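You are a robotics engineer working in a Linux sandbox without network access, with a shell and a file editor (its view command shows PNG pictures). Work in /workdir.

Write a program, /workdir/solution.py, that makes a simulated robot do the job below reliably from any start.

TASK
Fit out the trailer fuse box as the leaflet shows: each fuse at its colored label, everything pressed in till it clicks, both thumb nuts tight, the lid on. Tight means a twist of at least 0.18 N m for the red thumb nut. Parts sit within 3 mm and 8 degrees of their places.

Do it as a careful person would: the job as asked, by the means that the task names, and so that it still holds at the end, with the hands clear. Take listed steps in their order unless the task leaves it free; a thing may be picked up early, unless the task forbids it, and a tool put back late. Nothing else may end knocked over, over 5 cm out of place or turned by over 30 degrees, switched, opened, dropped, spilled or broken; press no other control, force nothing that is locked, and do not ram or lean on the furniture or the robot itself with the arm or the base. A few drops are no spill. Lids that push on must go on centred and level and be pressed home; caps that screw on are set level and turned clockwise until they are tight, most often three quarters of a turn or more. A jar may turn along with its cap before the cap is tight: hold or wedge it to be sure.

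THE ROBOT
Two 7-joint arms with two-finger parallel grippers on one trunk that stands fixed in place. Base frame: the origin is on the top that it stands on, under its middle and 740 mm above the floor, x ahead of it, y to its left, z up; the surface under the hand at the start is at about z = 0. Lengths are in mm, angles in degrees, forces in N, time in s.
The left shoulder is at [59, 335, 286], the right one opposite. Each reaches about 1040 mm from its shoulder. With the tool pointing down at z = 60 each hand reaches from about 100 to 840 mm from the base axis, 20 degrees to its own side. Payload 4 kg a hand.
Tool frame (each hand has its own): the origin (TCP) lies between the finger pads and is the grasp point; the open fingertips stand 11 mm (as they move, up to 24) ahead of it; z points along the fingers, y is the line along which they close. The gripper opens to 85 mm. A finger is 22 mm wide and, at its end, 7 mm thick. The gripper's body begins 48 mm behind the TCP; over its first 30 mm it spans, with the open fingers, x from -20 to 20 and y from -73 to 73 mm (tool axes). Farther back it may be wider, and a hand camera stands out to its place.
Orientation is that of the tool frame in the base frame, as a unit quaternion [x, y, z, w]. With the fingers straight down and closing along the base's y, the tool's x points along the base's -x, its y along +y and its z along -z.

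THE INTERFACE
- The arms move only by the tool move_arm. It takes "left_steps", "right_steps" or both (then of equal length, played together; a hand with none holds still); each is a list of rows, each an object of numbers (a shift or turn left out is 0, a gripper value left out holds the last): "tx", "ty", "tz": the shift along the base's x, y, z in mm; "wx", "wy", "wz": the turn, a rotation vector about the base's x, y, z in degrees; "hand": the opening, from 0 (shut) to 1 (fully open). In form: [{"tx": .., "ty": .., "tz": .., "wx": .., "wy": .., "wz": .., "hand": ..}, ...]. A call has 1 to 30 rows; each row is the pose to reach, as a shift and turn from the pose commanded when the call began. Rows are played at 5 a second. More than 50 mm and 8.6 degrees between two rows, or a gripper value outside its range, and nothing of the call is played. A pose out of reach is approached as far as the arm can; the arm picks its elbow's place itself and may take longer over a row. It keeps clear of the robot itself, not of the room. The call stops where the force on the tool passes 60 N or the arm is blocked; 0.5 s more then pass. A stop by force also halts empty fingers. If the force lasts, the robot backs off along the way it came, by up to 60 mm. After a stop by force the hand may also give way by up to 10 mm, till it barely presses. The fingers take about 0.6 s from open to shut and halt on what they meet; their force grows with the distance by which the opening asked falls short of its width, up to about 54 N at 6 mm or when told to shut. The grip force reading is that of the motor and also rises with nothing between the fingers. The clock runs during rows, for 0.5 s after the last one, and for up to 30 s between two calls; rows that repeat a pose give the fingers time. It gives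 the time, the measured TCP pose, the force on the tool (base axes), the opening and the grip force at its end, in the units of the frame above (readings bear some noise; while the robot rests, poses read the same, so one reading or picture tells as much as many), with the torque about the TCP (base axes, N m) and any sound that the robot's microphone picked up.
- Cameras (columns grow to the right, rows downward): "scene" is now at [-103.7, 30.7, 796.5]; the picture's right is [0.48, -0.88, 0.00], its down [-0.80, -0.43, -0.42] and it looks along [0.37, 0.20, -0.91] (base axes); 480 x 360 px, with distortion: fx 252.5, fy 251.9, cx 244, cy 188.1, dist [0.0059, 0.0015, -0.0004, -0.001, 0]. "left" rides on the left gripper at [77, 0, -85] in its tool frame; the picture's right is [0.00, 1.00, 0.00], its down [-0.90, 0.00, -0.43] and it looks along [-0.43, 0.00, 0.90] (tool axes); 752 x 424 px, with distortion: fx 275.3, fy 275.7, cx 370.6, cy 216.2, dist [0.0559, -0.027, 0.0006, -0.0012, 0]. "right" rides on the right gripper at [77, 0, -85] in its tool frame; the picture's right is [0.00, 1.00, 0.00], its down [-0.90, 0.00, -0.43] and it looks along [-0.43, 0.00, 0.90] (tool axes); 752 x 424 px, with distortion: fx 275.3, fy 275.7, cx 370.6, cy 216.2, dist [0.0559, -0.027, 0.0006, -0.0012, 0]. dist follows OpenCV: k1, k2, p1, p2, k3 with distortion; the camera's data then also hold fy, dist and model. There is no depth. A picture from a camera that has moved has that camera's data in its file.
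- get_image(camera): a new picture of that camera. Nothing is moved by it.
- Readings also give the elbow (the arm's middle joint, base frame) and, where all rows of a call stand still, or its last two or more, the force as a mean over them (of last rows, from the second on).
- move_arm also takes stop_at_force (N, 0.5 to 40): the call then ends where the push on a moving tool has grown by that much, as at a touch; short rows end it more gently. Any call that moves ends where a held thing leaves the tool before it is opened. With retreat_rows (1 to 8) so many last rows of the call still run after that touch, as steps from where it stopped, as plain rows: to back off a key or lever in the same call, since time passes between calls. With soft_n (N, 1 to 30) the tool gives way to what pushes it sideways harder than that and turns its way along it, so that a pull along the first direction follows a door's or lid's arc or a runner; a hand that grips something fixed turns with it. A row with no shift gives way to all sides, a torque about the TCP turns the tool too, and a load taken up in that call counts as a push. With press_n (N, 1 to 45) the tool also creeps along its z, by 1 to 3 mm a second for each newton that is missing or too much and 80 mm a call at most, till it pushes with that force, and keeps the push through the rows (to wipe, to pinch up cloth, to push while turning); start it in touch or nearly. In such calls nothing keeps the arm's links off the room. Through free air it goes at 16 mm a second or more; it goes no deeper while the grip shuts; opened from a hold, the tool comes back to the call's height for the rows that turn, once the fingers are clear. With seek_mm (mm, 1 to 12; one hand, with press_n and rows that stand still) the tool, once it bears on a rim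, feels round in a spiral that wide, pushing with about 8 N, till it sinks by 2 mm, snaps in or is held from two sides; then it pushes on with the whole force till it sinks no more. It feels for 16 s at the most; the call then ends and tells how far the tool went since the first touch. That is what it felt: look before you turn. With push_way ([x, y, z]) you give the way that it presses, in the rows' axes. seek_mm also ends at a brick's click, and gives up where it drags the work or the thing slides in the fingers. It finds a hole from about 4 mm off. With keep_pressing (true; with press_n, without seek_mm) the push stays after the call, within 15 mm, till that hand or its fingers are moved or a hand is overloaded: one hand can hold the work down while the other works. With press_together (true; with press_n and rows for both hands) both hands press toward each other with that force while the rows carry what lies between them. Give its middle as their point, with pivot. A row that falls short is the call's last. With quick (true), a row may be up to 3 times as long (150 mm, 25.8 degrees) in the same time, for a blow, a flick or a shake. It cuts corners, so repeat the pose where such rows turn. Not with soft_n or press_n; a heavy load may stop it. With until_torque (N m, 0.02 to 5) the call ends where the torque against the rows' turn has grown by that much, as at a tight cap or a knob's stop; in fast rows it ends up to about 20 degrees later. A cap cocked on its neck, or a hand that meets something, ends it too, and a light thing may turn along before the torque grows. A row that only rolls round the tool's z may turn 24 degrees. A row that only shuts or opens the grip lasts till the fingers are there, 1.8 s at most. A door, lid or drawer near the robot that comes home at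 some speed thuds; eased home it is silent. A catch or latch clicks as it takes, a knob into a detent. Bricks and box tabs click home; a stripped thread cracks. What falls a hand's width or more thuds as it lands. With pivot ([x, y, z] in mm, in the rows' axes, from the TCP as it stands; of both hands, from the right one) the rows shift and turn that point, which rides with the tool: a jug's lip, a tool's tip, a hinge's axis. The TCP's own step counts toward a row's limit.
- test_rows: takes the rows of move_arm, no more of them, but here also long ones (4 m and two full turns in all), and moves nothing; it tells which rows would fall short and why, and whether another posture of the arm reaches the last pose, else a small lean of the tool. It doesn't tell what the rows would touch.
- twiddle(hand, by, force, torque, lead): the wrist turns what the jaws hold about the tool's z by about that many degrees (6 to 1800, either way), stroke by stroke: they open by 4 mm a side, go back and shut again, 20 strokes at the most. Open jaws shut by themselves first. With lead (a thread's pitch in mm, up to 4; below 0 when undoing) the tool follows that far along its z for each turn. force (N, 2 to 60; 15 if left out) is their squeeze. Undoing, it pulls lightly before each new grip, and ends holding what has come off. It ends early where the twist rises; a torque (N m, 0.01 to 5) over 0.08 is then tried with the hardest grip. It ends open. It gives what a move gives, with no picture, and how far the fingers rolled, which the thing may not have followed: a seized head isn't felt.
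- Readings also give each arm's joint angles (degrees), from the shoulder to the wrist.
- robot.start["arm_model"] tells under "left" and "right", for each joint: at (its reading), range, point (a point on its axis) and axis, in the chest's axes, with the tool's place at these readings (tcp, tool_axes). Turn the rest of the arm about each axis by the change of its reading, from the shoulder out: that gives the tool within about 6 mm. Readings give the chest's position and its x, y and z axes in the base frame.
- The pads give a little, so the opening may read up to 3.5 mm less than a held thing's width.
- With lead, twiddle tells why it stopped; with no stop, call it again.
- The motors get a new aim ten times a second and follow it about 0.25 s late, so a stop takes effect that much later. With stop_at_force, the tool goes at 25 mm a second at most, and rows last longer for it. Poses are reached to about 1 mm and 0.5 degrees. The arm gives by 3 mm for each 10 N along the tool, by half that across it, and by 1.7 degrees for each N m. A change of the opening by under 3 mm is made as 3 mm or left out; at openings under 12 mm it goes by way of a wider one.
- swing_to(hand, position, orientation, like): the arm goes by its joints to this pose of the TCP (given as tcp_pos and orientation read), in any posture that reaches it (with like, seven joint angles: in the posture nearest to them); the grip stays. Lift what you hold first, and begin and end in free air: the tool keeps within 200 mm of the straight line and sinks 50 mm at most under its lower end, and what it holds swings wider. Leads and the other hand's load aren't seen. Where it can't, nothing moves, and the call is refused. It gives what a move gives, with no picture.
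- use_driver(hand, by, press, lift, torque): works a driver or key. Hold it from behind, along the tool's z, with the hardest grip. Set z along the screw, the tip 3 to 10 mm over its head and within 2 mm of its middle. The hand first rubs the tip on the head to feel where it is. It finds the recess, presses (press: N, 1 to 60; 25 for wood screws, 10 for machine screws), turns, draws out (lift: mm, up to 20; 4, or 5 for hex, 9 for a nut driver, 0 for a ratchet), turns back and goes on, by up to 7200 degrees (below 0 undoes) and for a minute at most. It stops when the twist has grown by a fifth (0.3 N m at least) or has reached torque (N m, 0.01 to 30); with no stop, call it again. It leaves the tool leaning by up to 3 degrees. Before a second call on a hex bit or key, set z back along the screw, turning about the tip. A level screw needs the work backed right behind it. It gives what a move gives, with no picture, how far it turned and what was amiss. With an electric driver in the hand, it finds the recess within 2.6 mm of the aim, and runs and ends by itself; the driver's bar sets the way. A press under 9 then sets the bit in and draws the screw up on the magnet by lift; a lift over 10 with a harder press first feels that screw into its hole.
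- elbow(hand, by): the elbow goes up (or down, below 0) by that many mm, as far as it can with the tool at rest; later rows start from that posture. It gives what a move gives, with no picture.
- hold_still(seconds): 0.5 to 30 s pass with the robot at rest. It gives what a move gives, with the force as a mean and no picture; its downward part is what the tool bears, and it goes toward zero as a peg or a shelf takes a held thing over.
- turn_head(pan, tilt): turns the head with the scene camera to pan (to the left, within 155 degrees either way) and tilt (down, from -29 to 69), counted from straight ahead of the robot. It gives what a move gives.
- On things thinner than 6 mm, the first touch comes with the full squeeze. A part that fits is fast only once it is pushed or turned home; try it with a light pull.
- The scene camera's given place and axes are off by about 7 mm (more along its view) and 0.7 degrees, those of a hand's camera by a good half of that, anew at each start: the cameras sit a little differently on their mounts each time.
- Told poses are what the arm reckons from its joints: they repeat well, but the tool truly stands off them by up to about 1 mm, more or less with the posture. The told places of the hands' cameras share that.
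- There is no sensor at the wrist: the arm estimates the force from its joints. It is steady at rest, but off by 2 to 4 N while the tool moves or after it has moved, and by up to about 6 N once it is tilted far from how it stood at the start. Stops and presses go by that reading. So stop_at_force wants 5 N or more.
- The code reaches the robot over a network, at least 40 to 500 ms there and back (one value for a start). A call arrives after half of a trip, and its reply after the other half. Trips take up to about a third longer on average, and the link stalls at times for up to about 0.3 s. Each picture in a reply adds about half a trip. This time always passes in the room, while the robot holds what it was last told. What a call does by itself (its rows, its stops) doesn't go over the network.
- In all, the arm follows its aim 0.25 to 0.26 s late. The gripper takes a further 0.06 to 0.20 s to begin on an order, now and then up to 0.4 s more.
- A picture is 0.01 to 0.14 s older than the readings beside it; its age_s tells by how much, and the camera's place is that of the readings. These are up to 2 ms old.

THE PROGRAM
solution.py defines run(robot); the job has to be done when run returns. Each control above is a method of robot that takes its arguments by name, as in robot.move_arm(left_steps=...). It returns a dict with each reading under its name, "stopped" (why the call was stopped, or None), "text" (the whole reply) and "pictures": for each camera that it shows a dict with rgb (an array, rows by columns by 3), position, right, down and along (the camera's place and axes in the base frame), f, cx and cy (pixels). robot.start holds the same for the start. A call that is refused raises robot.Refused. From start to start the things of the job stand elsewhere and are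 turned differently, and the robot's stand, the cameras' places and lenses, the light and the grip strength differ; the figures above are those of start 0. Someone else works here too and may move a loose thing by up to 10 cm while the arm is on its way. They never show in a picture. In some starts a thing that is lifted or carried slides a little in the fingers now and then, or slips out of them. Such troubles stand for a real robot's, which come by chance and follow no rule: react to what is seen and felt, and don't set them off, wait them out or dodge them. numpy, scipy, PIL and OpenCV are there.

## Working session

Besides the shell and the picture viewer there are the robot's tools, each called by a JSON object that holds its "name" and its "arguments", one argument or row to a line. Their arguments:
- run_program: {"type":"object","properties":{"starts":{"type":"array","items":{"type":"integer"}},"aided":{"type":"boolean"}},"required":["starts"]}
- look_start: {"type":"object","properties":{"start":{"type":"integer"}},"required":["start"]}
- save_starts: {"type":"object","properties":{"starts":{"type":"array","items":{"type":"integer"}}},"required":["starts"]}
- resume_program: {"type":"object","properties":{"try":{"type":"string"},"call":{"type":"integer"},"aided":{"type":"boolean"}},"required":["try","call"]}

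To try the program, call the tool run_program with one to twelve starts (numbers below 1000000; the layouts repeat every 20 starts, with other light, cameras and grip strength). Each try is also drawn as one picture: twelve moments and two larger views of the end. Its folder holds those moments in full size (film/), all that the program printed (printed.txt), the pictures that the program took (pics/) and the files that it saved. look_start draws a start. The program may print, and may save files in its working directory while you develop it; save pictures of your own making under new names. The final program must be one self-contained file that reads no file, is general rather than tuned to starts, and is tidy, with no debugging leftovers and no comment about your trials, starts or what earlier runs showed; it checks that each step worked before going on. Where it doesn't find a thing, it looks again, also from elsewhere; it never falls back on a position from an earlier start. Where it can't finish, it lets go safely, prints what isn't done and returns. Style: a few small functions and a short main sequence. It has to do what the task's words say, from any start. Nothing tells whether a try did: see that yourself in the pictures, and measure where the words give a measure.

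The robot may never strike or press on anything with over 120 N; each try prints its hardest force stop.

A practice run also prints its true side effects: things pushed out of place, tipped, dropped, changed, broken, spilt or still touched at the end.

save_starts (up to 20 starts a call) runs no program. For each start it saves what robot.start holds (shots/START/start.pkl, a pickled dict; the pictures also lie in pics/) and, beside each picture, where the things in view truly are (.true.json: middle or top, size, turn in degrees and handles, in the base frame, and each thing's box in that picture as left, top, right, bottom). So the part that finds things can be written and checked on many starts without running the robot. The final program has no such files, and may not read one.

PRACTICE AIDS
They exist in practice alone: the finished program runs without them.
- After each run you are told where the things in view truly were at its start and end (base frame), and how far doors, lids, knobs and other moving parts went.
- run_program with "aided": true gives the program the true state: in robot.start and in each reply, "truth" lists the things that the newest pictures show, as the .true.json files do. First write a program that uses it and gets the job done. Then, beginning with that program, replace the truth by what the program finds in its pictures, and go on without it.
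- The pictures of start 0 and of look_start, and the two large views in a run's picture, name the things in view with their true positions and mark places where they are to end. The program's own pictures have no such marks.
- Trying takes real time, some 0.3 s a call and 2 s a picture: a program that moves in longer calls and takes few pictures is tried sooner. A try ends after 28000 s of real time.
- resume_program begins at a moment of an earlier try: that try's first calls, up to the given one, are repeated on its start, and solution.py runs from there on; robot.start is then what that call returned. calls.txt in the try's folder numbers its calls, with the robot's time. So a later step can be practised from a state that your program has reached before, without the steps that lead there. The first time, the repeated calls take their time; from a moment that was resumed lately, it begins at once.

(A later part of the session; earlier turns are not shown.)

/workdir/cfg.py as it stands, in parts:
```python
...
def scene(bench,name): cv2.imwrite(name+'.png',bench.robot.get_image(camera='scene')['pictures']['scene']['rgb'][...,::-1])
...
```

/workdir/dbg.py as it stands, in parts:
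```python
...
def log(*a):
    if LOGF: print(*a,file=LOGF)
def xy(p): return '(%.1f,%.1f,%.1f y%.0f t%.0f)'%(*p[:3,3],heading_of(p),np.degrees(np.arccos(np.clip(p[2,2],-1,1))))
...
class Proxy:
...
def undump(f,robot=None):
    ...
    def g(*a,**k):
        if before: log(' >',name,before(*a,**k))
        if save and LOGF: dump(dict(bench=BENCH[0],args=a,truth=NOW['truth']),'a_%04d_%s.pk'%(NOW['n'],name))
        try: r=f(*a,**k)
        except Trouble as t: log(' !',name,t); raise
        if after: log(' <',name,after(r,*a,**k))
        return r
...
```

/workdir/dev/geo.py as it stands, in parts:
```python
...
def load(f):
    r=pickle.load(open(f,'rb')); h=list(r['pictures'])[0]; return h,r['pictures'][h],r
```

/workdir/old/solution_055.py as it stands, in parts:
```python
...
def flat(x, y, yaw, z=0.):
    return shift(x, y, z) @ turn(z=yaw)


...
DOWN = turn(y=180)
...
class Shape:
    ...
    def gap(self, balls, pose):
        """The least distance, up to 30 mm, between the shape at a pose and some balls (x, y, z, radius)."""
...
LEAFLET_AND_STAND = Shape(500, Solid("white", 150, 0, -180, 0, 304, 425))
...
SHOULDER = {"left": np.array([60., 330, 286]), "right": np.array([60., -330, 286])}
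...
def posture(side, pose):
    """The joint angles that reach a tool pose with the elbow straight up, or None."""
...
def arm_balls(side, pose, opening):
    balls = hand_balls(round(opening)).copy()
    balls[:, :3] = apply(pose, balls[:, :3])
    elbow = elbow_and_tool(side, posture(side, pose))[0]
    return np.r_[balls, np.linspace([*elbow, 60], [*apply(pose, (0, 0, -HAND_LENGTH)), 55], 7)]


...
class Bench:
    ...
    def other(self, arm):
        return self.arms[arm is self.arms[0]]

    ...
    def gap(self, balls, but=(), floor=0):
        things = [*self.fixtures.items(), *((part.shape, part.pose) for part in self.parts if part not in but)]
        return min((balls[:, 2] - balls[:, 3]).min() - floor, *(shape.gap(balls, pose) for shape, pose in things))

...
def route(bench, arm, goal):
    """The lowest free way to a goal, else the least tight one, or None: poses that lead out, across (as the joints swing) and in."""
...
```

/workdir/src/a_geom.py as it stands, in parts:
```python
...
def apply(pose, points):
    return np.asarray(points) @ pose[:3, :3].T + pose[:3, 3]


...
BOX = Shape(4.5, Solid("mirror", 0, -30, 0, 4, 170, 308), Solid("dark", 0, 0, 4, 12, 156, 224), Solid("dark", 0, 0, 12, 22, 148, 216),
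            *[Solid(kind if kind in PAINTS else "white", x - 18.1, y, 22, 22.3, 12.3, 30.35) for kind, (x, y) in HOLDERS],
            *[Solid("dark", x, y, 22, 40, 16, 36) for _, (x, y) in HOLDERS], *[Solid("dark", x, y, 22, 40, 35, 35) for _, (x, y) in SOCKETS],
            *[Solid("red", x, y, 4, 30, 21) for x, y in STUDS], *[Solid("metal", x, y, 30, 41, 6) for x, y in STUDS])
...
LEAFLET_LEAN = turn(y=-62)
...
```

```bash
cd /workdir && cat src/g_job.py; cat build.sh; cat dbg.py; cat cfg.py; cat tmp/ends.py
```

```text
# ---------------------------------------------------------------- the job

TRIES = 8
EMPTY = -6
NUT_TORQUE = .5
SEARCH = [(0, 0), (-1.4, 0), (1.4, 0), (0, -2), (0, 2), (-2.8, 0), (2.8, 0)]
RING = np.array([(0, 0), (0, -1.1), (0, 1.1), (-1, -.6), (-1, .6), (1, -.6), (1, .6)])


def bring(bench, kind, seats):
    """Fetches a part and holds it closely over its seat; returns the arm and the seat."""
    bench.begun = None
    arm = fetch(bench, kind, seats)
    seat = arm.box @ seat_options(bench, arm, arm.grip, seats)[0][1]
    park(bench, bench.other(arm))
    travel(bench, arm, shift(z=60 if kind == "lid" else 35) @ seat @ arm.grip.pose)
    if not still_holds(arm):
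        raise Trouble("it slipped out of the fingers")
    if kind == "flasher":
        check_roll(arm)
    arm.move(shift(z=15) @ seat @ arm.grip.pose, stop_at_force=12, rest=1)
    arm.clicked, bench.begun = False, Part(kind, seat, measured=True, fitted=True)
    return arm, seat


def height_over(arm, seat):
    return arm.carried[2, 3] - seat[2, 3]


def press(arm, seat, force):
    """Pushes down in small steps until the part clicks or meets the force; high over its seat, less is enough to tell that it is caught.

    Under load the arm also tilts and gives way sideways, so each step steers the tool back to its aim. The aim follows what guides the part."""
    idle, aim = arm.reading("force"), seat @ arm.grip.pose
    for _ in range(60):
        push, height = arm.reading("force") - idle, height_over(arm, seat)
        if arm.clicked or height < EMPTY or push[2] > (force if height < 10 else min(force, FEELING_PUSH)):
            break
        aim = displaced(aim, .1 * (push - push.clip(-3, 3)))
        move, rotation = difference(arm.measured(), aim)
        if arm.move(displaced(arm.pose, (*(move + .15 * push)[:2], -1.5), .7 * rotation), rest=1):
            break
    arm.relax()


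def tap(arm, start, seat, offset, force):
    """Unless it has clicked, lifts the held part and presses it down at an offset from its seat; returns how high it ends up."""
    aim = seat @ shift(*offset)
    if not arm.clicked:
        if height_over(arm, seat) < 8 and arm.move(shift(z=15) @ start, stop_at_force=40):
            raise Trouble("it sticks")
        arm.move(displaced(start, (aim - seat)[:3, 3]), step=8, rest=1)
        press(arm, aim, force)
    if not still_holds(arm):
        raise Trouble("it slipped out of the fingers")
    return height_over(arm, seat)


def insert(arm, seat, force):
    """Presses the held part into the opening of its seat, feeling round for it. One that catches on the rim is tried again where it sinks deepest."""
    start = shift(z=1) @ arm.pose
    if all(tap(arm, start, seat, offset, force) > 7 for offset in SEARCH) and not arm.clicked:
        raise Trouble("it doesn't go in")
    if force == FIRM_PUSH and height_over(arm, seat) > 1.5:
        ring = (inv(seat) @ arm.carried)[:2, 3] + RING
        tap(arm, start, seat, min(ring, key=lambda offset: tap(arm, start, seat, offset, FEELING_PUSH)), force)


def left_behind(bench):
    """Whether an earlier try may have lost or left its part at the seat."""
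    return bench.begun and not any(arm.held for arm in bench.arms)


def reach_for(bench, part, choice):
    """Takes a hand over a part in its seat, ready for one of a choice of grips; returns the arm, the grip and the opening."""
    bench.parts = [other for other in bench.parts if other.fitted or norm(other.middle - part.middle) > 25]
    for _, arm, grip, opening in pick_options(bench, part, choice, -2):
        part.tried += (grip,)
        with suppress(Trouble):
            park(bench, bench.other(arm))
            travel(bench, arm, part.pose @ grip.pose @ shift(z=-HOVER), grip.width if grip.use == "push" else opening)
            return arm, grip, opening
    raise Trouble("no hand gets at it")


def push_home(bench, part):
    """Pushes on the top of a part that may have stayed in its seat; returns whether it clicked. If it sticks, it is pulled out to be taken anew."""
    arm, arm.grip, _ = reach_for(bench, part, pushing_grips(part.kind))
    arm.move(shift(z=15) @ part.pose @ arm.grip.pose, stop_at_force=12, rest=1)
    arm.clicked = False
    press(arm, part.pose, FIRM_PUSH)
    if arm.clicked or height_over(arm, part.pose) < EMPTY:
        return arm.clicked
    arm, grip, opening = reach_for(bench, part, fitting_grips(part.kind))
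    grasp(arm, replace(part, pose=shift(z=4) @ part.pose, fitted=False), replace(grip, use="shift"), opening)
    for _ in range(12):
        arm.go(shift(z=4) @ arm.pose, rest=1)
    return False


def leave(bench, arm, part):
    """Lets go of a part that is in its place."""
    bench.parts.append(part)
    with suppress(Trouble):
        let_go(arm)


def plug_in(bench, kind, place, height=35):
    """Fits a part that clicks. If an earlier try has lost or left it at its seat, it is first looked for there by touch."""
    if left_behind(bench) and push_home(bench, bench.begun):
        bench.parts.append(bench.begun)
        return
    arm, seat = bring(bench, kind, [flat(*place, yaw, height) for yaw in ((0,) if kind in ("relay", "flasher") else (0, 180))])
    insert(arm, seat, FIRM_PUSH)
    if not arm.clicked:
        let_go(arm)
        raise Trouble("it doesn't click")
    leave(bench, arm, bench.begun)


def lay_main_fuse(bench):
    arm, seat = bring(bench, "main fuse", [flat(0, STUDS[0][1], yaw, 30) for yaw in (90, -90)])
    insert(arm, seat, LIGHT_PUSH)
    part = Part("main fuse", seat)
    leave(bench, arm, part)
    confirm(bench, arm, part)
    part.measured = part.fitted = True


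def tighten(arm, seat):
    """Twiddles a nut down, in strokes that keep the wrist off its limits; returns whether its twist has stopped the wrist twice in a row."""
    stance, tight = seat @ fitting_grips("nut")[0].pose, 0
    stance = stance @ turn(z=-(posture(arm.side, stance) * JOINT_SIGNS[arm.side])[6])
    for stroke in [60] + [170] * 24:
        stopped = str(arm.note(arm.robot.twiddle(hand=arm.side, by=stroke, torque=NUT_TORQUE, lead=.25)))
        tight = tight + 1 if "twist" in stopped else 0
        arm.relax()
        if tight == 2 or "nothing" in stopped:
            break
        arm.move(opening=48, rest=2)
        arm.move(stance, stance @ turn(z=-85), rest=1)
    return tight == 2


def screw_on(bench, stud):
    """Sets a nut on a stud and tightens it. If an earlier try has lost or left one there, the fingers first feel for that."""
    if left_behind(bench):
        arm, grip, _ = reach_for(bench, bench.begun, fitting_grips("nut"))
        seat, bench.begun = bench.begun.pose, None
        arm.move(seat @ grip.pose, stop_at_force=12, rest=1)
    else:
        arm, seat = bring(bench, "nut", [flat(*stud, yaw, 39.3) for yaw in range(0, 360, 45)])
        insert(arm, seat, LIGHT_PUSH)
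        if height_over(arm, seat) > 1.2:
            arm.move(rest=2, press_n=LIGHT_PUSH, seek_mm=4)
            arm.relax()
    if not tighten(arm, seat):
        raise Trouble("it didn't get tight")
    leave(bench, arm, Part("nut", shift(z=-7.3) @ seat, measured=True, fitted=True))


def steps():
    """The steps in the leaflet's order: name, function and its arguments."""
    return ([("finding the things", get_bearings)]
            + [(f"{kind} at {place}", plug_in, kind, place) for kind, place in SOCKETS + HOLDERS]
            + [("main fuse", lay_main_fuse)]
            + [(f"thumb nut at {stud}", screw_on, stud) for stud in STUDS]
            + [("lid", plug_in, "lid", (0, 0), 12)])


def attempt(bench, name, step, *arguments):
    """Tries a step several times; returns whether it was done."""
    bench.begun, bench.standard = None, CLOSE_LOOK
    for _ in range(TRIES):
        try:
            step(bench, *arguments)
            return True
        except (Trouble, bench.robot.Refused) as trouble:
            print(f"{name}: {trouble}")
            for _ in range(3):
                with suppress(Trouble):
                    recover(bench)
                    break
    return False


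def withdraw(bench):
    """Lays down what the hands still hold and takes them out of the way."""
    for arm in bench.arms:
        with suppress(Trouble):
            if arm.held:
                set_down(bench, arm, [])
            park(bench, arm)


def run(robot):
    bench, todo = Bench(robot), steps()
    while todo and attempt(bench, *todo[0]):
        todo.pop(0)
    withdraw(bench)
    print("Not done: " + "; ".join(step[0] for step in todo) if todo else "The fuse box is fitted out.")
cd /workdir; cat src/[a-z]_*.py > core.py; cat core.py $1 > solution.py


# ======== debugging harness (never part of the final program)
import sys,pickle,time,os,traceback,json,io,glob
np.set_printoptions(precision=1,suppress=True,linewidth=200)
TOL=.06; STEP0=None; RESUME=None; ONLY=None; LOGF=None; NOW=dict(n=0,clock=0,truth=[],tag='')
def log(*a):
    if LOGF: print(*a,file=LOGF)
def xy(p): return '(%.1f,%.1f,%.1f y%.0f t%.0f)'%(*p[:3,3],heading_of(p),np.degrees(np.arccos(np.clip(p[2,2],-1,1))))
def kind_of(t):
    for k in ('main fuse','nut','lid','flasher','relay','breaker','red','orange','yellow','green','blue'):
        if k in t['name']: return k
def versus(kind,pose):
    c=apply(pose,SHAPES[kind].middle); ts=[t for t in NOW['truth'] or [] if kind_of(t)==kind]
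    if not ts: return 'est %s no truth'%c
    t=min(ts,key=lambda t:norm(c-t['centre']))
    return 'est %s y%.0f t%.0f | err %s true y%s t%s'%(c.round().astype(int),heading_of(pose),np.degrees(np.arccos(np.clip(pose[2,2],-1,1))),c-t['centre'],t.get('yaw'),t.get('tilt'))
class Proxy:
    def __init__(s,robot): s._r=robot; s.start=robot.start; s.Refused=robot.Refused
    def __getattr__(s,name):
        f=getattr(s._r,name)
        def call(**k):
            NOW['n']+=1
            try: r=f(**k)
            except s.Refused as e:
                log('   #%d %s REFUSED %s'%(NOW['n'],name,str(e)[:150])); raise
            if r.get('truth'): NOW['truth']=r['truth']
            if 'clock' in r:
                NOW['clock']=r['clock']
                for side in ('left','right'):
                    if side+'_steps' in k or k.get('hand')==side:
                        opt={a:b for a,b in k.items() if a not in('left_steps','right_steps','hand','position','orientation','like','push_way','soft_n','torque','lead','by')}
                        log('   #%d %.0fs %s %s n%d %s ->'%(NOW['n'],r['clock'],name[:5],side[0],len(k.get(side+'_steps',[])),opt or ''),np.array(r[side+'_tcp_pos']),'F',np.array(r[side+'_force']),*(['M',np.array(r[side+'_moment']).round(2).tolist()] if abs(r[side+'_force'][2])>6 or name=='twiddle' else []),'w',r[side+'_gripper_width'],
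                            ('STOP '+r['stopped'].split('hand): ')[-1][:60]) if r['stopped'] else '',('HEARD '+str(r['heard'])) if r.get('heard') else '',[l[:230] for l in r['text'].split('\n') if not l.startswith(('left','right','clock','chest','head','heard','stopped in','truth','stops so')) and ('press_n' in k or name=='twiddle')] or '')
            return r
        return call
def registry():
    g=globals(); reg={k:v for k,v in g.items() if isinstance(v,Shape) or isinstance(v,type) and k in('Part','Bench','Arm','Camera','View','Grip','Shape','Solid')}
    reg.update({'S'+k:v for k,v in SHAPES.items()}); reg.update({'B'+k:BODIES[v] for k,v in SHAPES.items() if v in BODIES}); return reg
def dump(obj,f):
    names={id(v):k for k,v in registry().items()}
    class P(pickle.Pickler):
        def persistent_id(s,o):
            if isinstance(o,Proxy): return 'robot'
            if id(o) in names: return names[id(o)]
            if isinstance(o,np.ndarray) and id(o) in ARR: return ARR[id(o)][0]
            if isinstance(o,np.ndarray) and o.size>1e6: return 'ground'
    with open(f,'wb') as h: P(h).dump(obj)
ARR={}; SEEN=[]
def undump(f,robot=None):
    reg=registry(); reg['robot']=robot; reg['ground']=None; folder=os.path.dirname(f)
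    class U(pickle.Unpickler):
        def persistent_load(s,k):
            if isinstance(k,str): return reg[k]
            if k[0]=='free': a=cv2.imdecode(np.frombuffer(k[1],np.uint8),0)
            else:
                p='%s/v_%04d.bin'%k[1]; a=cv2.imdecode(np.fromfile(p,np.uint8),1) if os.path.exists(p) else np.full((424,752,3),128,np.uint8)
            ARR[id(a)]=(k,a); return a
    o=U(open(f,'rb')).load()
    b=o.get('bench') if isinstance(o,dict) else None
    if b and isinstance(b.blanks,list): b.blanks=defaultdict(list,{k:list(b.blanks) for k in SHAPES})
    if b and not hasattr(b,'begun'): b.begun=None
    if b and RACK in b.fixtures: b.ground=height_map([(k,b.fixtures[k]) for k in (BOX,CABLE,RACK)])
    return o
def _look(self):
    pic=self.robot.get_image(camera=self.side)['pictures'][self.side]; v=View(pic,self.camera,self.measured(),self.width); v.n=NOW['n']; v.truth=NOW['truth']; v.tool=self.measured(); v.opening=self.width; v.side=self.side
    for k in [k for k,(_,a) in ARR.items() if sys.getrefcount(a)<=3]: del ARR[k]
    ARR[id(v.rgb)]=(('rgb',(os.getcwd(),len(SEEN)),self.side,v.lens.tolist(),list(pic['dist'])),v.rgb); ARR[id(v.free)]=(('free',cv2.imencode('.png',v.free)[1].tobytes()),v.free)
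    cv2.imencode('.png',v.rgb)[1].tofile('v_%04d.bin'%len(SEEN)); SEEN.append(0); log('   #%d look %s'%(v.n,self.side)); return v
Arm.look=_look
def wrap(name,after=None,before=None,save=False):
    f=globals().get(name)
    if not f: return
    def g(*a,**k):
        if before: log(' >',name,before(*a,**k))
        if save and LOGF: dump(dict(bench=BENCH[0],args=a,truth=NOW['truth']),'a_%04d_%s.pk'%(NOW['n'],name))
        try: r=f(*a,**k)
        except Trouble as t: log(' !',name,t); raise
        if after: log(' <',name,after(r,*a,**k))
        return r
    globals()[name]=g
BENCH=[None]; FAILS=[]; MAXFAIL=1
def held(arm): return '%s %s grip %s '%(arm.side,arm.grip.use,arm.grip.pose[:3,3])+versus(arm.held.kind,arm.measured()@inv(arm.grip.pose)) if arm.held else 'nothing held'
wrap('place_box',lambda r,b:[xy(a.box) for a in b.arms])
wrap('place_rack',lambda r,b:xy(b.fixtures[RACK]))
wrap('get_bearings',lambda r,b:''.join('\n      %s %s m%d'%(p.kind,xy(p.pose),p.measured) for p in b.parts))
wrap('take_stock',lambda r,b,v,k,*a,**kw:(k,[xy(p.pose) for p in b.loose(k)]),save=True)
wrap('measure',lambda r,b,p,v:(p.kind,p in b.parts,versus(p.kind,p.pose)),save=True)
wrap('recognise',lambda r,k,*a,**kw:(k,'%.2f'%r[0],xy(r[1])))
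wrap('plan_shift',lambda r,b,p:r and (r[0].side,r[1].use,r[1].width,r[2],xy(p.pose@r[1].pose)),save=True)
wrap('plan_pick',lambda r,b,p,s:r and (r[0].side,r[1].use,r[2],xy(p.pose@r[1].pose)),save=True)
wrap('still_there',lambda r,*a:r if r is None or np.ndim(r)==0 else xy(r),save=True)
wrap('pick',lambda r,b,a,*x:held(a))
wrap('check_hold',lambda r,a,*v,**k:held(a),save=True)
wrap('check_roll',lambda r,a:held(a),save=True)
wrap('confirm',lambda r,b,a,p:xy(r),save=False)
wrap('hand_over',None,lambda *a:'')
wrap('travel',None,lambda b,a,g,o=None:(a.side,xy(g)))
for name in ('set_down','recover','examine','survey','tighten','push_home'): wrap(name,lambda r,*a,**k:r if isinstance(r,(bool,np.bool_,float)) else '',lambda *a,**k:'')
_press=press; VERBOSE=0
def press(arm,seat,force,*more):
    global LOGF
    keep,LOGF=LOGF,None; n=NOW['n']; idle=arm.reading('force'); m0=arm.reading('moment'); nt=Arm.note; top=[(idle*0,'')]
    def note(a,r):
        out=nt(a,r); f=a.reading('force')-idle
        if out or r.get('heard') or abs(f[2])>abs(top[-1][0][2]): top.append((f,(out or '').split('hand): ')[-1][:40]))
        if VERBOSE:
            t=''
            if VERBOSE>1 and a.held: a.robot.get_image(camera=a.side); t=versus(a.held.kind,a.carried).split('|')[1]
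            print('     ',a.carried[:3,3]-seat[:3,3],'cmd',a.pose[:3,3]-a.measured()[:3,3],'rot',difference(seat,a.carried)[1],'F',f,'M',(a.reading('moment')-m0).round(2).tolist(),t,(out or '')[-70:],r.get('heard') or '',file=keep)
        return out
    Arm.note=note
    try: _press(arm,seat,force,*more)
    finally: LOGF=keep; Arm.note=nt
    log(' < press #%d n%d'%(NOW['n'],NOW['n']-n),arm.clicked,arm.carried[:3,3]-seat[:3,3],'F',max((f for f,_ in top),key=lambda f:f[2]),*['STOP '+w for _,w in top if w],arm.reply.get('heard') or '')
_bring=bring
def bring(bench,kind,seats):
    arm,seat=_bring(bench,kind,seats)
    if PEEK:
        v=close_look(bench,arm); log(' < peek',held(arm),'seat y%.0f'%heading_of(seat))
    return arm,seat
PEEK=True
def run(robot):
    global LOGF,RESUME,ONLY
    LOGF=open("log.txt","a",buffering=1); robot=Proxy(robot); t0=time.process_time(); first=-1
    if RESUME and '*' in RESUME:
        hit=[(os.path.dirname(f),int(l.split()[1])) for f in glob.glob('/workdir/runs/'+RESUME+'/log.txt') for l in open(f) if l.startswith('STEP') and abs(float(l.split()[-3])-robot.start['clock'])<TOL and (not STEP0 or int(l.split()[1])==STEP0)]
        RESUME='%s/ck_%02d.pk'%hit[0]; log('RESUME',RESUME)
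        if isinstance(ONLY,int): ONLY=list(range(hit[0][1],hit[0][1]+ONLY))
    if RESUME:
        ck=undump(RESUME,robot); bench=ck['bench']; first=ck['step']; NOW.update(ck['now'])
        for a in bench.arms: a.clicked=False; a.reply=robot.start if 'clock' in robot.start else a.reply; a.pose=a.pose if norm(difference(a.pose,a.measured())[0])<3 else a.measured()
    else: bench=Bench(robot); [setattr(a,'reply',{k:v for k,v in a.reply.items() if k!='pictures'}) for a in bench.arms]
    BENCH[0]=bench
    try:
        for i,step in enumerate(steps(),-1):
            if i<first or ONLY and i not in ONLY and i>=0: continue
            if i>=0: dump(dict(bench=bench,step=i,now=dict(NOW)),'ck_%02d.pk'%i)
            log('STEP',i,step[0],'call',NOW['n'],'clock',NOW['clock'],'cpu %.0f'%(time.process_time()-t0))
            if not attempt(bench,*step): bench.begun=None; print('Not done:',step[0]); log('NOT DONE'); FAILS.append(i)
            if len(FAILS)>=MAXFAIL: break
        withdraw(bench)
    except Exception:
        log(traceback.format_exc()); print(traceback.format_exc()[-600:])
    log('END call',NOW['n'],'clock',NOW['clock'],'cpu %.0f'%(time.process_time()-t0))
TRIES=8; MAXFAIL=2; PEEK=False; ONLY=[0]
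def tool_of(n):
    j=json.load(open('/workdir/runs/055_start319/pics/%s.json'%n)); r,a=np.array(j['right']),np.array(j['along'])
    yaw=np.degrees(np.arctan2(r[1],r[0]))-90; R=flat(0,0,round(yaw/20)*20)@DOWN
    return shift(*np.array(j['position'])-apply(R,(77,0,-85)))@R
def scene(bench,name): cv2.imwrite(name+'.png',bench.robot.get_image(camera='scene')['pictures']['scene']['rgb'][...,::-1])
def plug_in(bench,*a):
    log('leaflet',xy(bench.fixtures[LEAFLET_AND_STAND]))
    for a in bench.arms: park(bench,a)
    scene(bench,'s0'); arm=bench.arms[1]
    for i,n in enumerate(('658_right','661_right','664_right')):
        goal=tool_of(n); out,across,back=route(bench,arm,goal)
        log('from',arm.reading('joint angles'),'to',posture('right',across[-1]))
        for p in out+across+back: log('    ',xy(p),'%.0f'%LEAFLET_AND_STAND.gap(arm_balls('right',p,85),bench.fixtures[LEAFLET_AND_STAND]))
        travel(bench,arm,goal,FULL_OPENING); log('at',arm.reading('joint angles')); scene(bench,'s%d'%(i+1))
import sys,glob,cv2,numpy as np
ims=[]
for r in sorted(glob.glob('/workdir/runs/%s*'%sys.argv[1])):
    f=sorted(glob.glob(r+'/film/*.png'))[-1]; im=cv2.imread(f); h,w=im.shape[:2]
    im=cv2.resize(im[int(h*.25):int(h*.8),int(w*.22):int(w*.78)],(400,300),interpolation=cv2.INTER_CUBIC); cv2.putText(im,r.split('start')[-1],(4,18),0,.6,(0,255,255),2); ims.append(im)
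while len(ims)%4: ims.append(ims[0]*0)
cv2.imwrite('/workdir/tmp/m.png',np.vstack([np.hstack(ims[i:i+4]) for i in range(0,len(ims),4)]))
```

```bash
cd /workdir; ls runs | tail -40; ls runs/055_start319/film
```

```text
052_start210
052_start211
052_start212
052_start213
052_start214
052_start215
052_start216
052_start217
052_start218
052_start219
053_start215
053_start216
053_start217
054_start300
054_start301
054_start302
054_start303
054_start304
054_start305
054_start306
054_start307
054_start308
054_start309
054_start317
054_start337
055_start310
055_start311
055_start312
055_start313
055_start314
055_start315
055_start316
055_start318
055_start319
055_start357
056_start319
057_start319
058_start319
059_start319
060_start319
00_0s.png
01_66s.png
02_120s.png
03_217s.png
04_366s.png
05_563s.png
06_775s.png
07_1065s.png
08_1320s.png
09_1625s.png
10_1896s.png
11_2221s.png
```

View /workdir/tmp/ends055.png

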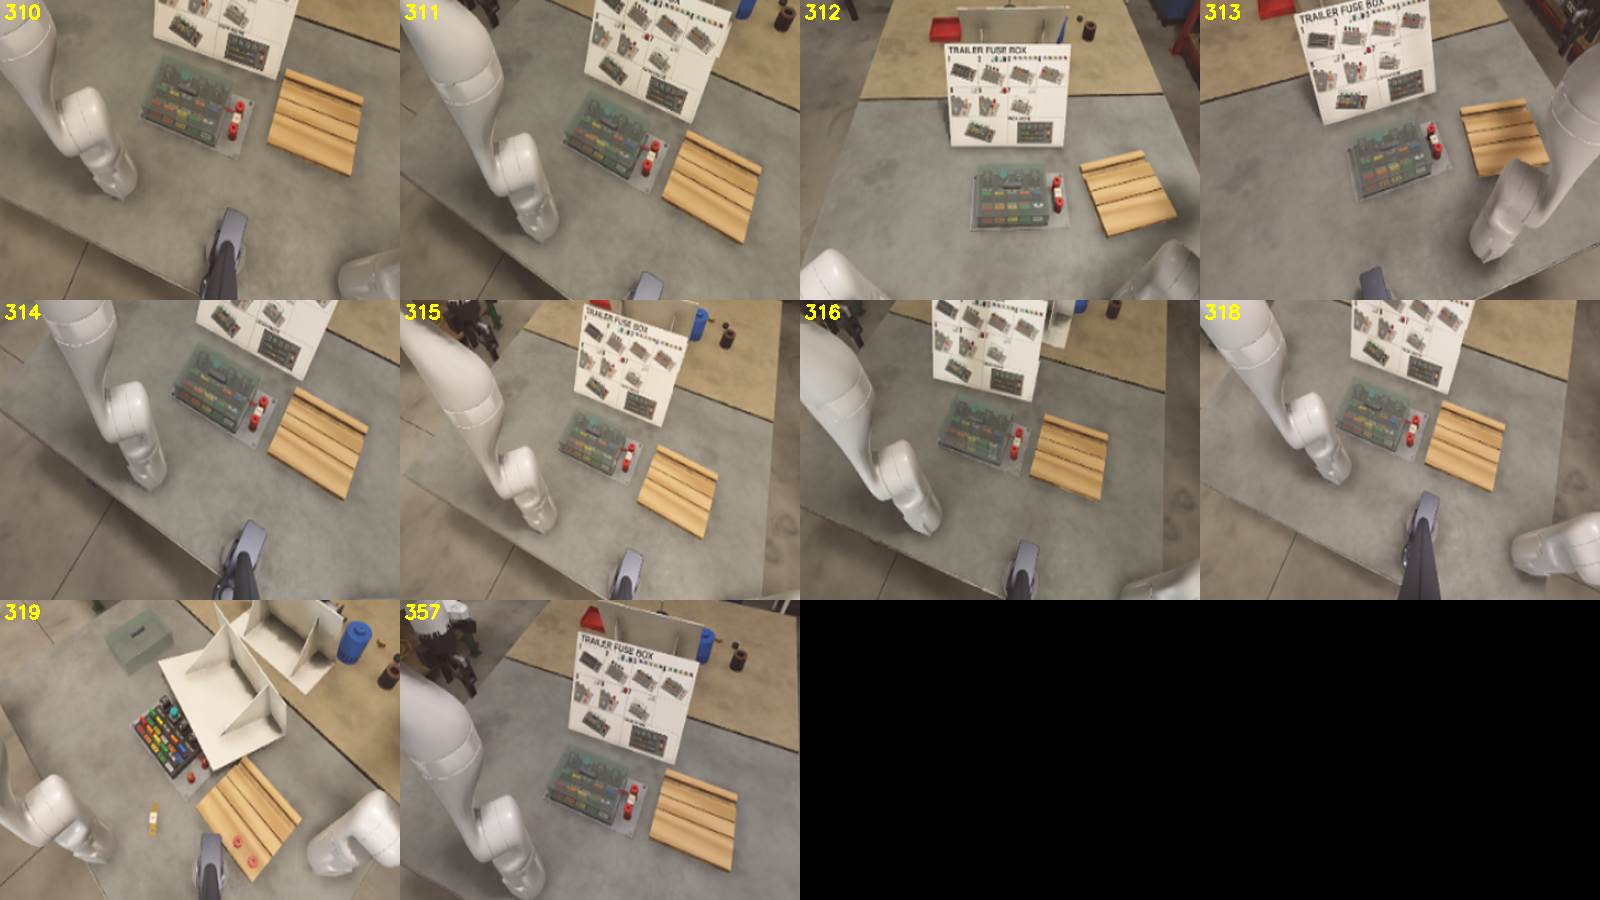

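```bash
cd /workdir && cat dev/dl.py; ls shots | head -30; ls -d runs/051* runs/054* | tr '\n' ' '; python - <<'E'
import pickle,glob,numpy as np
for f in sorted(glob.glob('shots/*/start.pkl'),key=lambda s:int(s.split('/')[1])):
    s=pickle.load(open(f,'rb')); print(f.split('/')[1],s['left_tcp_pos'],s['right_tcp_pos'])
E
grep -c travel runs/054_start300/log.txt; grep travel runs/054_start300/log.txt | head -5; nproc
```

```text
import sys,glob,os; sys.path.insert(0,'/workdir')
exec(open('/workdir/core.py').read()+open('/workdir/dbg.py').read().split('def _look')[0])
exec('def show'+open('/workdir/dev/lib.py').read().split('def show')[1].split('import os')[0])
def get(run,pat,i=0):
    fs=sorted(glob.glob('/workdir/runs/%s/%s*'%(run,pat))); o=undump(fs[i]); NOW['truth']=o.get('truth'); return o
def pics(run): return [f for f in sorted(glob.glob('/workdir/runs/%s/pics/*.png'%run),key=lambda f:int(f.split('/')[-1].split('_')[0])) if '/000_' not in f]
0
1
10
11
12
13
14
15
16
17
18
19
2
3
4
5
6
7
8
9
runs/051_start131 runs/051_start70 runs/051_start72 runs/051_start73 runs/051_start74 runs/051_start75 runs/051_start76 runs/051_start77 runs/051_start78 runs/051_start79 runs/054_start300 runs/054_start301 runs/054_start302 runs/054_start303 runs/054_start304 runs/054_start305 runs/054_start306 runs/054_start307 runs/054_start308 runs/054_start309 runs/054_start317 runs/054_start337 0 [434.2, 151.1, 346.3] [470.3, -272.6, 310.3]
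1 [419.5, 188.3, 273.8] [428.7, -166.6, 283.5]
2 [492.4, 229.5, 295.6] [424.3, -177.7, 310.6]
3 [417.4, 192.6, 355.3] [438.5, -140.9, 325.2]
4 [401.7, 222.1, 340.4] [443.6, -121.1, 329.9]
5 [451.9, 83.8, 259.0] [473.8, -267.4, 346.9]
6 [421.7, 182.8, 336.3] [431.7, -158.2, 265.9]
7 [502.3, 206.4, 298.9] [423.1, -179.3, 348.7]
8 [459.4, -2.8, 361.0] [407.2, -500.0, 277.5]
9 [458.1, -39.7, 360.6] [472.9, -536.4, 317.2]
10 [441.7, 127.0, 321.0] [453.2, -300.2, 280.1]
11 [431.5, 158.7, 260.9] [417.6, -193.1, 320.8]
12 [452.7, -80.6, 282.5] [413.7, -468.7, 298.5]
13 [451.1, -87.8, 282.0] [469.0, -518.5, 309.9]
14 [433.0, 153.3, 330.0] [428.3, -168.0, 295.3]
15 [458.8, 290.5, 264.9] [444.9, -117.0, 255.7]
16 [432.7, 155.3, 256.1] [476.8, -260.1, 287.0]
17 [443.4, 121.8, 311.3] [487.6, -240.5, 302.7]
18 [433.2, 153.1, 352.7] [436.4, -143.2, 343.0]
19 [537.7, 77.3, 360.4] [427.2, -336.0, 267.2]
111
 > travel ('right', '(330.0,-150.0,380.0 y90 t180)')
 > travel ('right', '(330.0,-150.0,380.0 y-90 t180)')
 > travel ('right', '(330.0,-450.0,380.0 y-90 t180)')
 > travel ('right', '(330.0,-450.0,380.0 y90 t180)')
 > travel ('right', '(290.0,-600.0,330.0 y10 t180)')
2
```

```bash
cd /workdir && cat > dev/t_route.py <<'E'
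exec(open('/workdir/dev/dl.py').read())
import re,time
def berth_of(b,arm,poses):
    out=[]
    for p in poses:
        if posture(arm.side,p) is None: continue
        balls=arm_balls(arm.side,p,85)+(0,0,0,70); out.append(LEAFLET_AND_STAND.gap(balls,b.fixtures[LEAFLET_AND_STAND])+70)
    return min(out)
runs=sys.argv[1:]
for r in runs:
    b=undump(r+'/ck_00.pk')['bench']; b.parts=[]
    last={}; res=[]; t0=time.process_time(); none=0
    for l in open(r+'/log.txt'):
        m=re.match(r" > travel \('(\w+)', '\(([-\d.]+),([-\d.]+),([-\d.]+) y([-\d]+) t(\d+)",l)
        if not m: continue
        side=m[1]; x,y,z,yaw,t=map(float,m.groups()[1:]); g=flat(x,y,yaw-180,z)@DOWN
        if t<178 or posture(side,g) is None: last.pop(side,None); continue
        if side in last:
            arm=[a for a in b.arms if a.side==side][0]; o=b.other(arm)
            for a,p in ((arm,last[side]),(o,flat(290,600*np.sign(SHOULDER[o.side][1]),170*np.sign(SHOULDER[o.side][1]),330)@DOWN)):
                a.pose=p; a.held=None; a.reply=dict(a.reply); a.reply[a.side+'_joint angles']=posture(a.side,p); a.reply[a.side+'_tcp_pos']=p[:3,3]; a.reply[a.side+'_orientation']=Rotation.from_matrix(p[:3,:3]).as_quat(); a.reply[a.side+'_gripper_width']=60
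            w=route(b,arm,g)
            if not w: none+=1
            else: res.append((round(berth_of(b,arm,w[1])),round(min(berth_of(b,arm,[p]) for p in (last[side],g))),side[0],last[side][:3,3].round().astype(int).tolist(),g[:3,3].round().astype(int).tolist(),round(w[1][-1][2,3])))
        last[side]=g
    res.sort(); print(r[-8:],'n',len(res),'none',none,'cpu %.1f'%(time.process_time()-t0),'<25:',sum(x[0]<25 for x in res),'<45:',sum(x[0]<45 for x in res),'high',sum(x[5]>255 and x[4][2]<255 for x in res),res[:2])
E
cp old/solution_055.py core.py; (python dev/t_route.py runs/054_start30* > tmp/r_a.txt 2>&1 &  python dev/t_route.py runs/051_start* > tmp/r_b.txt 2>&1; wait); cat tmp/r_a.txt tmp/r_b.txt
```

```text
start300 n 81 none 0 cpu 3.9 <25: 19 <45: 28 high 0 [(6, 60, 'l', [290, 600, 330], [381, 8, 112], 150), (7, 14, 'r', [410, -8, 73], [490, -60, 74], 110)]
start301 n 84 none 0 cpu 4.2 <25: 10 <45: 17 high 1 [(8, 21, 'l', [465, -83, 112], [475, -57, 112], 112), (12, 55, 'l', [290, 600, 330], [465, -83, 112], 112)]
start302 n 95 none 1 cpu 5.4 <25: 8 <45: 10 high 2 [(10, 19, 'r', [581, -7, 182], [581, -86, 112], 150), (14, 19, 'r', [516, 24, 112], [532, -14, 112], 112)]
start303 n 93 none 0 cpu 3.2 <25: 2 <45: 7 high 0 [(20, 21, 'r', [462, 164, 112], [523, 164, 112], 112), (21, 19, 'r', [513, 104, 112], [485, 142, 73], 110)]
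start304 n 67 none 0 cpu 2.7 <25: 11 <45: 23 high 0 [(10, 100, 'r', [290, -600, 330], [212, 227, 165], 165), (12, 81, 'l', [297, 348, 105], [301, 44, 112], 112)]
start305 n 97 none 0 cpu 3.2 <25: 10 <45: 10 high 0 [(6, 21, 'r', [302, 220, 102], [592, -99, 112], 200), (11, 100, 'r', [396, 246, 108], [290, -600, 330], 330)]
start306 n 81 none 0 cpu 2.5 <25: 8 <45: 12 high 1 [(13, 43, 'l', [539, -17, 112], [290, 600, 330], 330), (13, 93, 'l', [398, 348, 105], [515, -82, 112], 150)]
start307 n 84 none 0 cpu 2.6 <25: 5 <45: 8 high 0 [(14, 27, 'l', [585, -109, 112], [554, -56, 112], 200), (20, 91, 'l', [396, 347, 105], [517, -121, 112], 200)]
start308 n 101 none 0 cpu 3.2 <25: 3 <45: 4 high 0 [(17, 17, 'r', [497, -329, 112], [565, -341, 112], 200), (22, 12, 'r', [521, -394, 112], [521, -360, 73], 110)]
start309 n 84 none 0 cpu 2.4 <25: 5 <45: 7 high 0 [(15, 16, 'r', [520, -351, 112], [520, -386, 112], 112), (17, 16, 'r', [520, -386, 112], [520, -420, 112], 112)]
start131 n 86 none 0 cpu 2.9 <25: 3 <45: 6 high 0 [(9, 23, 'r', [571, 11, 182], [660, -64, 112], 112), (20, 28, 'r', [660, -64, 112], [616, -42, 112], 112)]
_start70 n 70 none 0 cpu 2.2 <25: 1 <45: 6 high 0 [(23, 26, 'r', [436, -157, 112], [494, -136, 112], 112), (32, 26, 'r', [494, -136, 112], [480, -210, 112], 112)]
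_start72 n 74 none 0 cpu 2.4 <25: 2 <45: 5 high 0 [(18, 18, 'r', [458, -90, 112], [515, -69, 112], 112), (18, 18, 'r', [515, -69, 112], [502, -143, 112], 112)]
_start73 n 104 none 0 cpu 3.5 <25: 6 <45: 14 high 0 [(15, 23, 'r', [522, -230, 112], [484, -295, 112], 112), (16, 86, 'r', [303, -130, 102], [523, -532, 112], 112)]
_start74 n 86 none 0 cpu 2.8 <25: 6 <45: 6 high 0 [(17, 17, 'l', [451, 107, 112], [511, 142, 112], 112), (17, 51, 'r', [290, -600, 330], [463, 135, 79], 110)]
_start75 n 84 none 0 cpu 2.9 <25: 3 <45: 5 high 0 [(13, 16, 'r', [517, 103, 112], [507, 139, 79], 110), (16, 17, 'r', [466, 163, 112], [527, 163, 112], 112)]
_start76 n 81 none 0 cpu 2.6 <25: 1 <45: 6 high 0 [(19, 83, 'r', [303, 310, 102], [565, -47, 112], 112), (25, 39, 'r', [290, -600, 330], [470, 155, 79], 110)]
_start77 n 95 none 0 cpu 2.9 <25: 1 <45: 4 high 0 [(21, 42, 'r', [290, -600, 330], [469, 129, 79], 150), (32, 32, 'l', [427, 103, 112], [498, 129, 112], 112)]
_start78 n 83 none 0 cpu 3.6 <25: 7 <45: 23 high 2 [(9, 36, 'r', [406, 92, 112], [290, -600, 330], 330), (9, 100, 'l', [290, 600, 330], [207, -160, 100], 150)]
_start79 n 91 none 0 cpu 6.4 <25: 3 <45: 13 high 7 [(14, 42, 'l', [334, 189, 102], [271, -194, 112], 112), (15, 38, 'l', [271, -194, 112], [282, -254, 112], 150)]
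```

```bash
cd /workdir && ls shots/19/pics; python - <<'E'
import cv2,numpy as np,json,glob
exec(open('/workdir/dev/dl.py').read())
ims=[]
for s,r in ((19,'051_start79'),(12,'051_start72'),(4,'054_start304'),(18,'051_start78')):
    f=glob.glob('shots/%d/pics/*scene.png'%s)[0]; j=json.load(open(f.replace('.png','.json'))); im=cv2.resize(cv2.imread(f),None,fx=2,fy=2,interpolation=cv2.INTER_CUBIC)
    b=undump('runs/%s/ck_00.pk'%r)['bench']; L=b.fixtures[LEAFLET_AND_STAND]; print(s,xy(L),xy(b.fixtures[BOX]))
    def pr(p):
        d=np.array(p)-j['position']; z=d@j['along']; return (int(2*(j['cx']+j['f']*(d@j['right'])/z)),int(2*(j['cy']+j['f']*(d@j['down'])/z)))
    c=[apply(L,p) for p in ((-2,-212,0),(302,-212,0),(302,212,0),(-2,212,0))]
    for a,e in zip(c,c[1:]+c[:1]): cv2.line(im,pr(a),pr(e),(0,0,255),1)
    F=L@inv(LEAFLET_LEAN)
    for x in range(200,700,100):
        cv2.line(im,pr(apply(F,(x,-212,273))),pr(apply(F,(x,212,273))),(0,255,0),1); cv2.putText(im,str(x),pr(apply(F,(x,-212,273))),0,.5,(0,255,0),1)
    ims.append(im[:450])
cv2.imwrite('tmp/m.png',np.vstack([np.hstack(ims[:2]),np.hstack(ims[2:])]))
E
```

```text
000_left.json
000_left.png
000_left.true.json
000_right.json
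000_right.png
000_right.true.json
000_scene.json
000_scene.png
000_scene.true.json
19 (478.9,11.7,0.0 y-43 t62) (367.5,155.7,0.0 y-45 t0)
12 (538.3,-20.4,0.0 y-1 t62) (349.6,-29.7,0.0 y0 t0)
4 (398.5,352.6,0.0 y-12 t62) (250.0,270.3,0.0 y-0 t0)
18 (434.9,251.2,0.0 y-0 t62) (250.0,269.3,0.0 y-0 t0)
```

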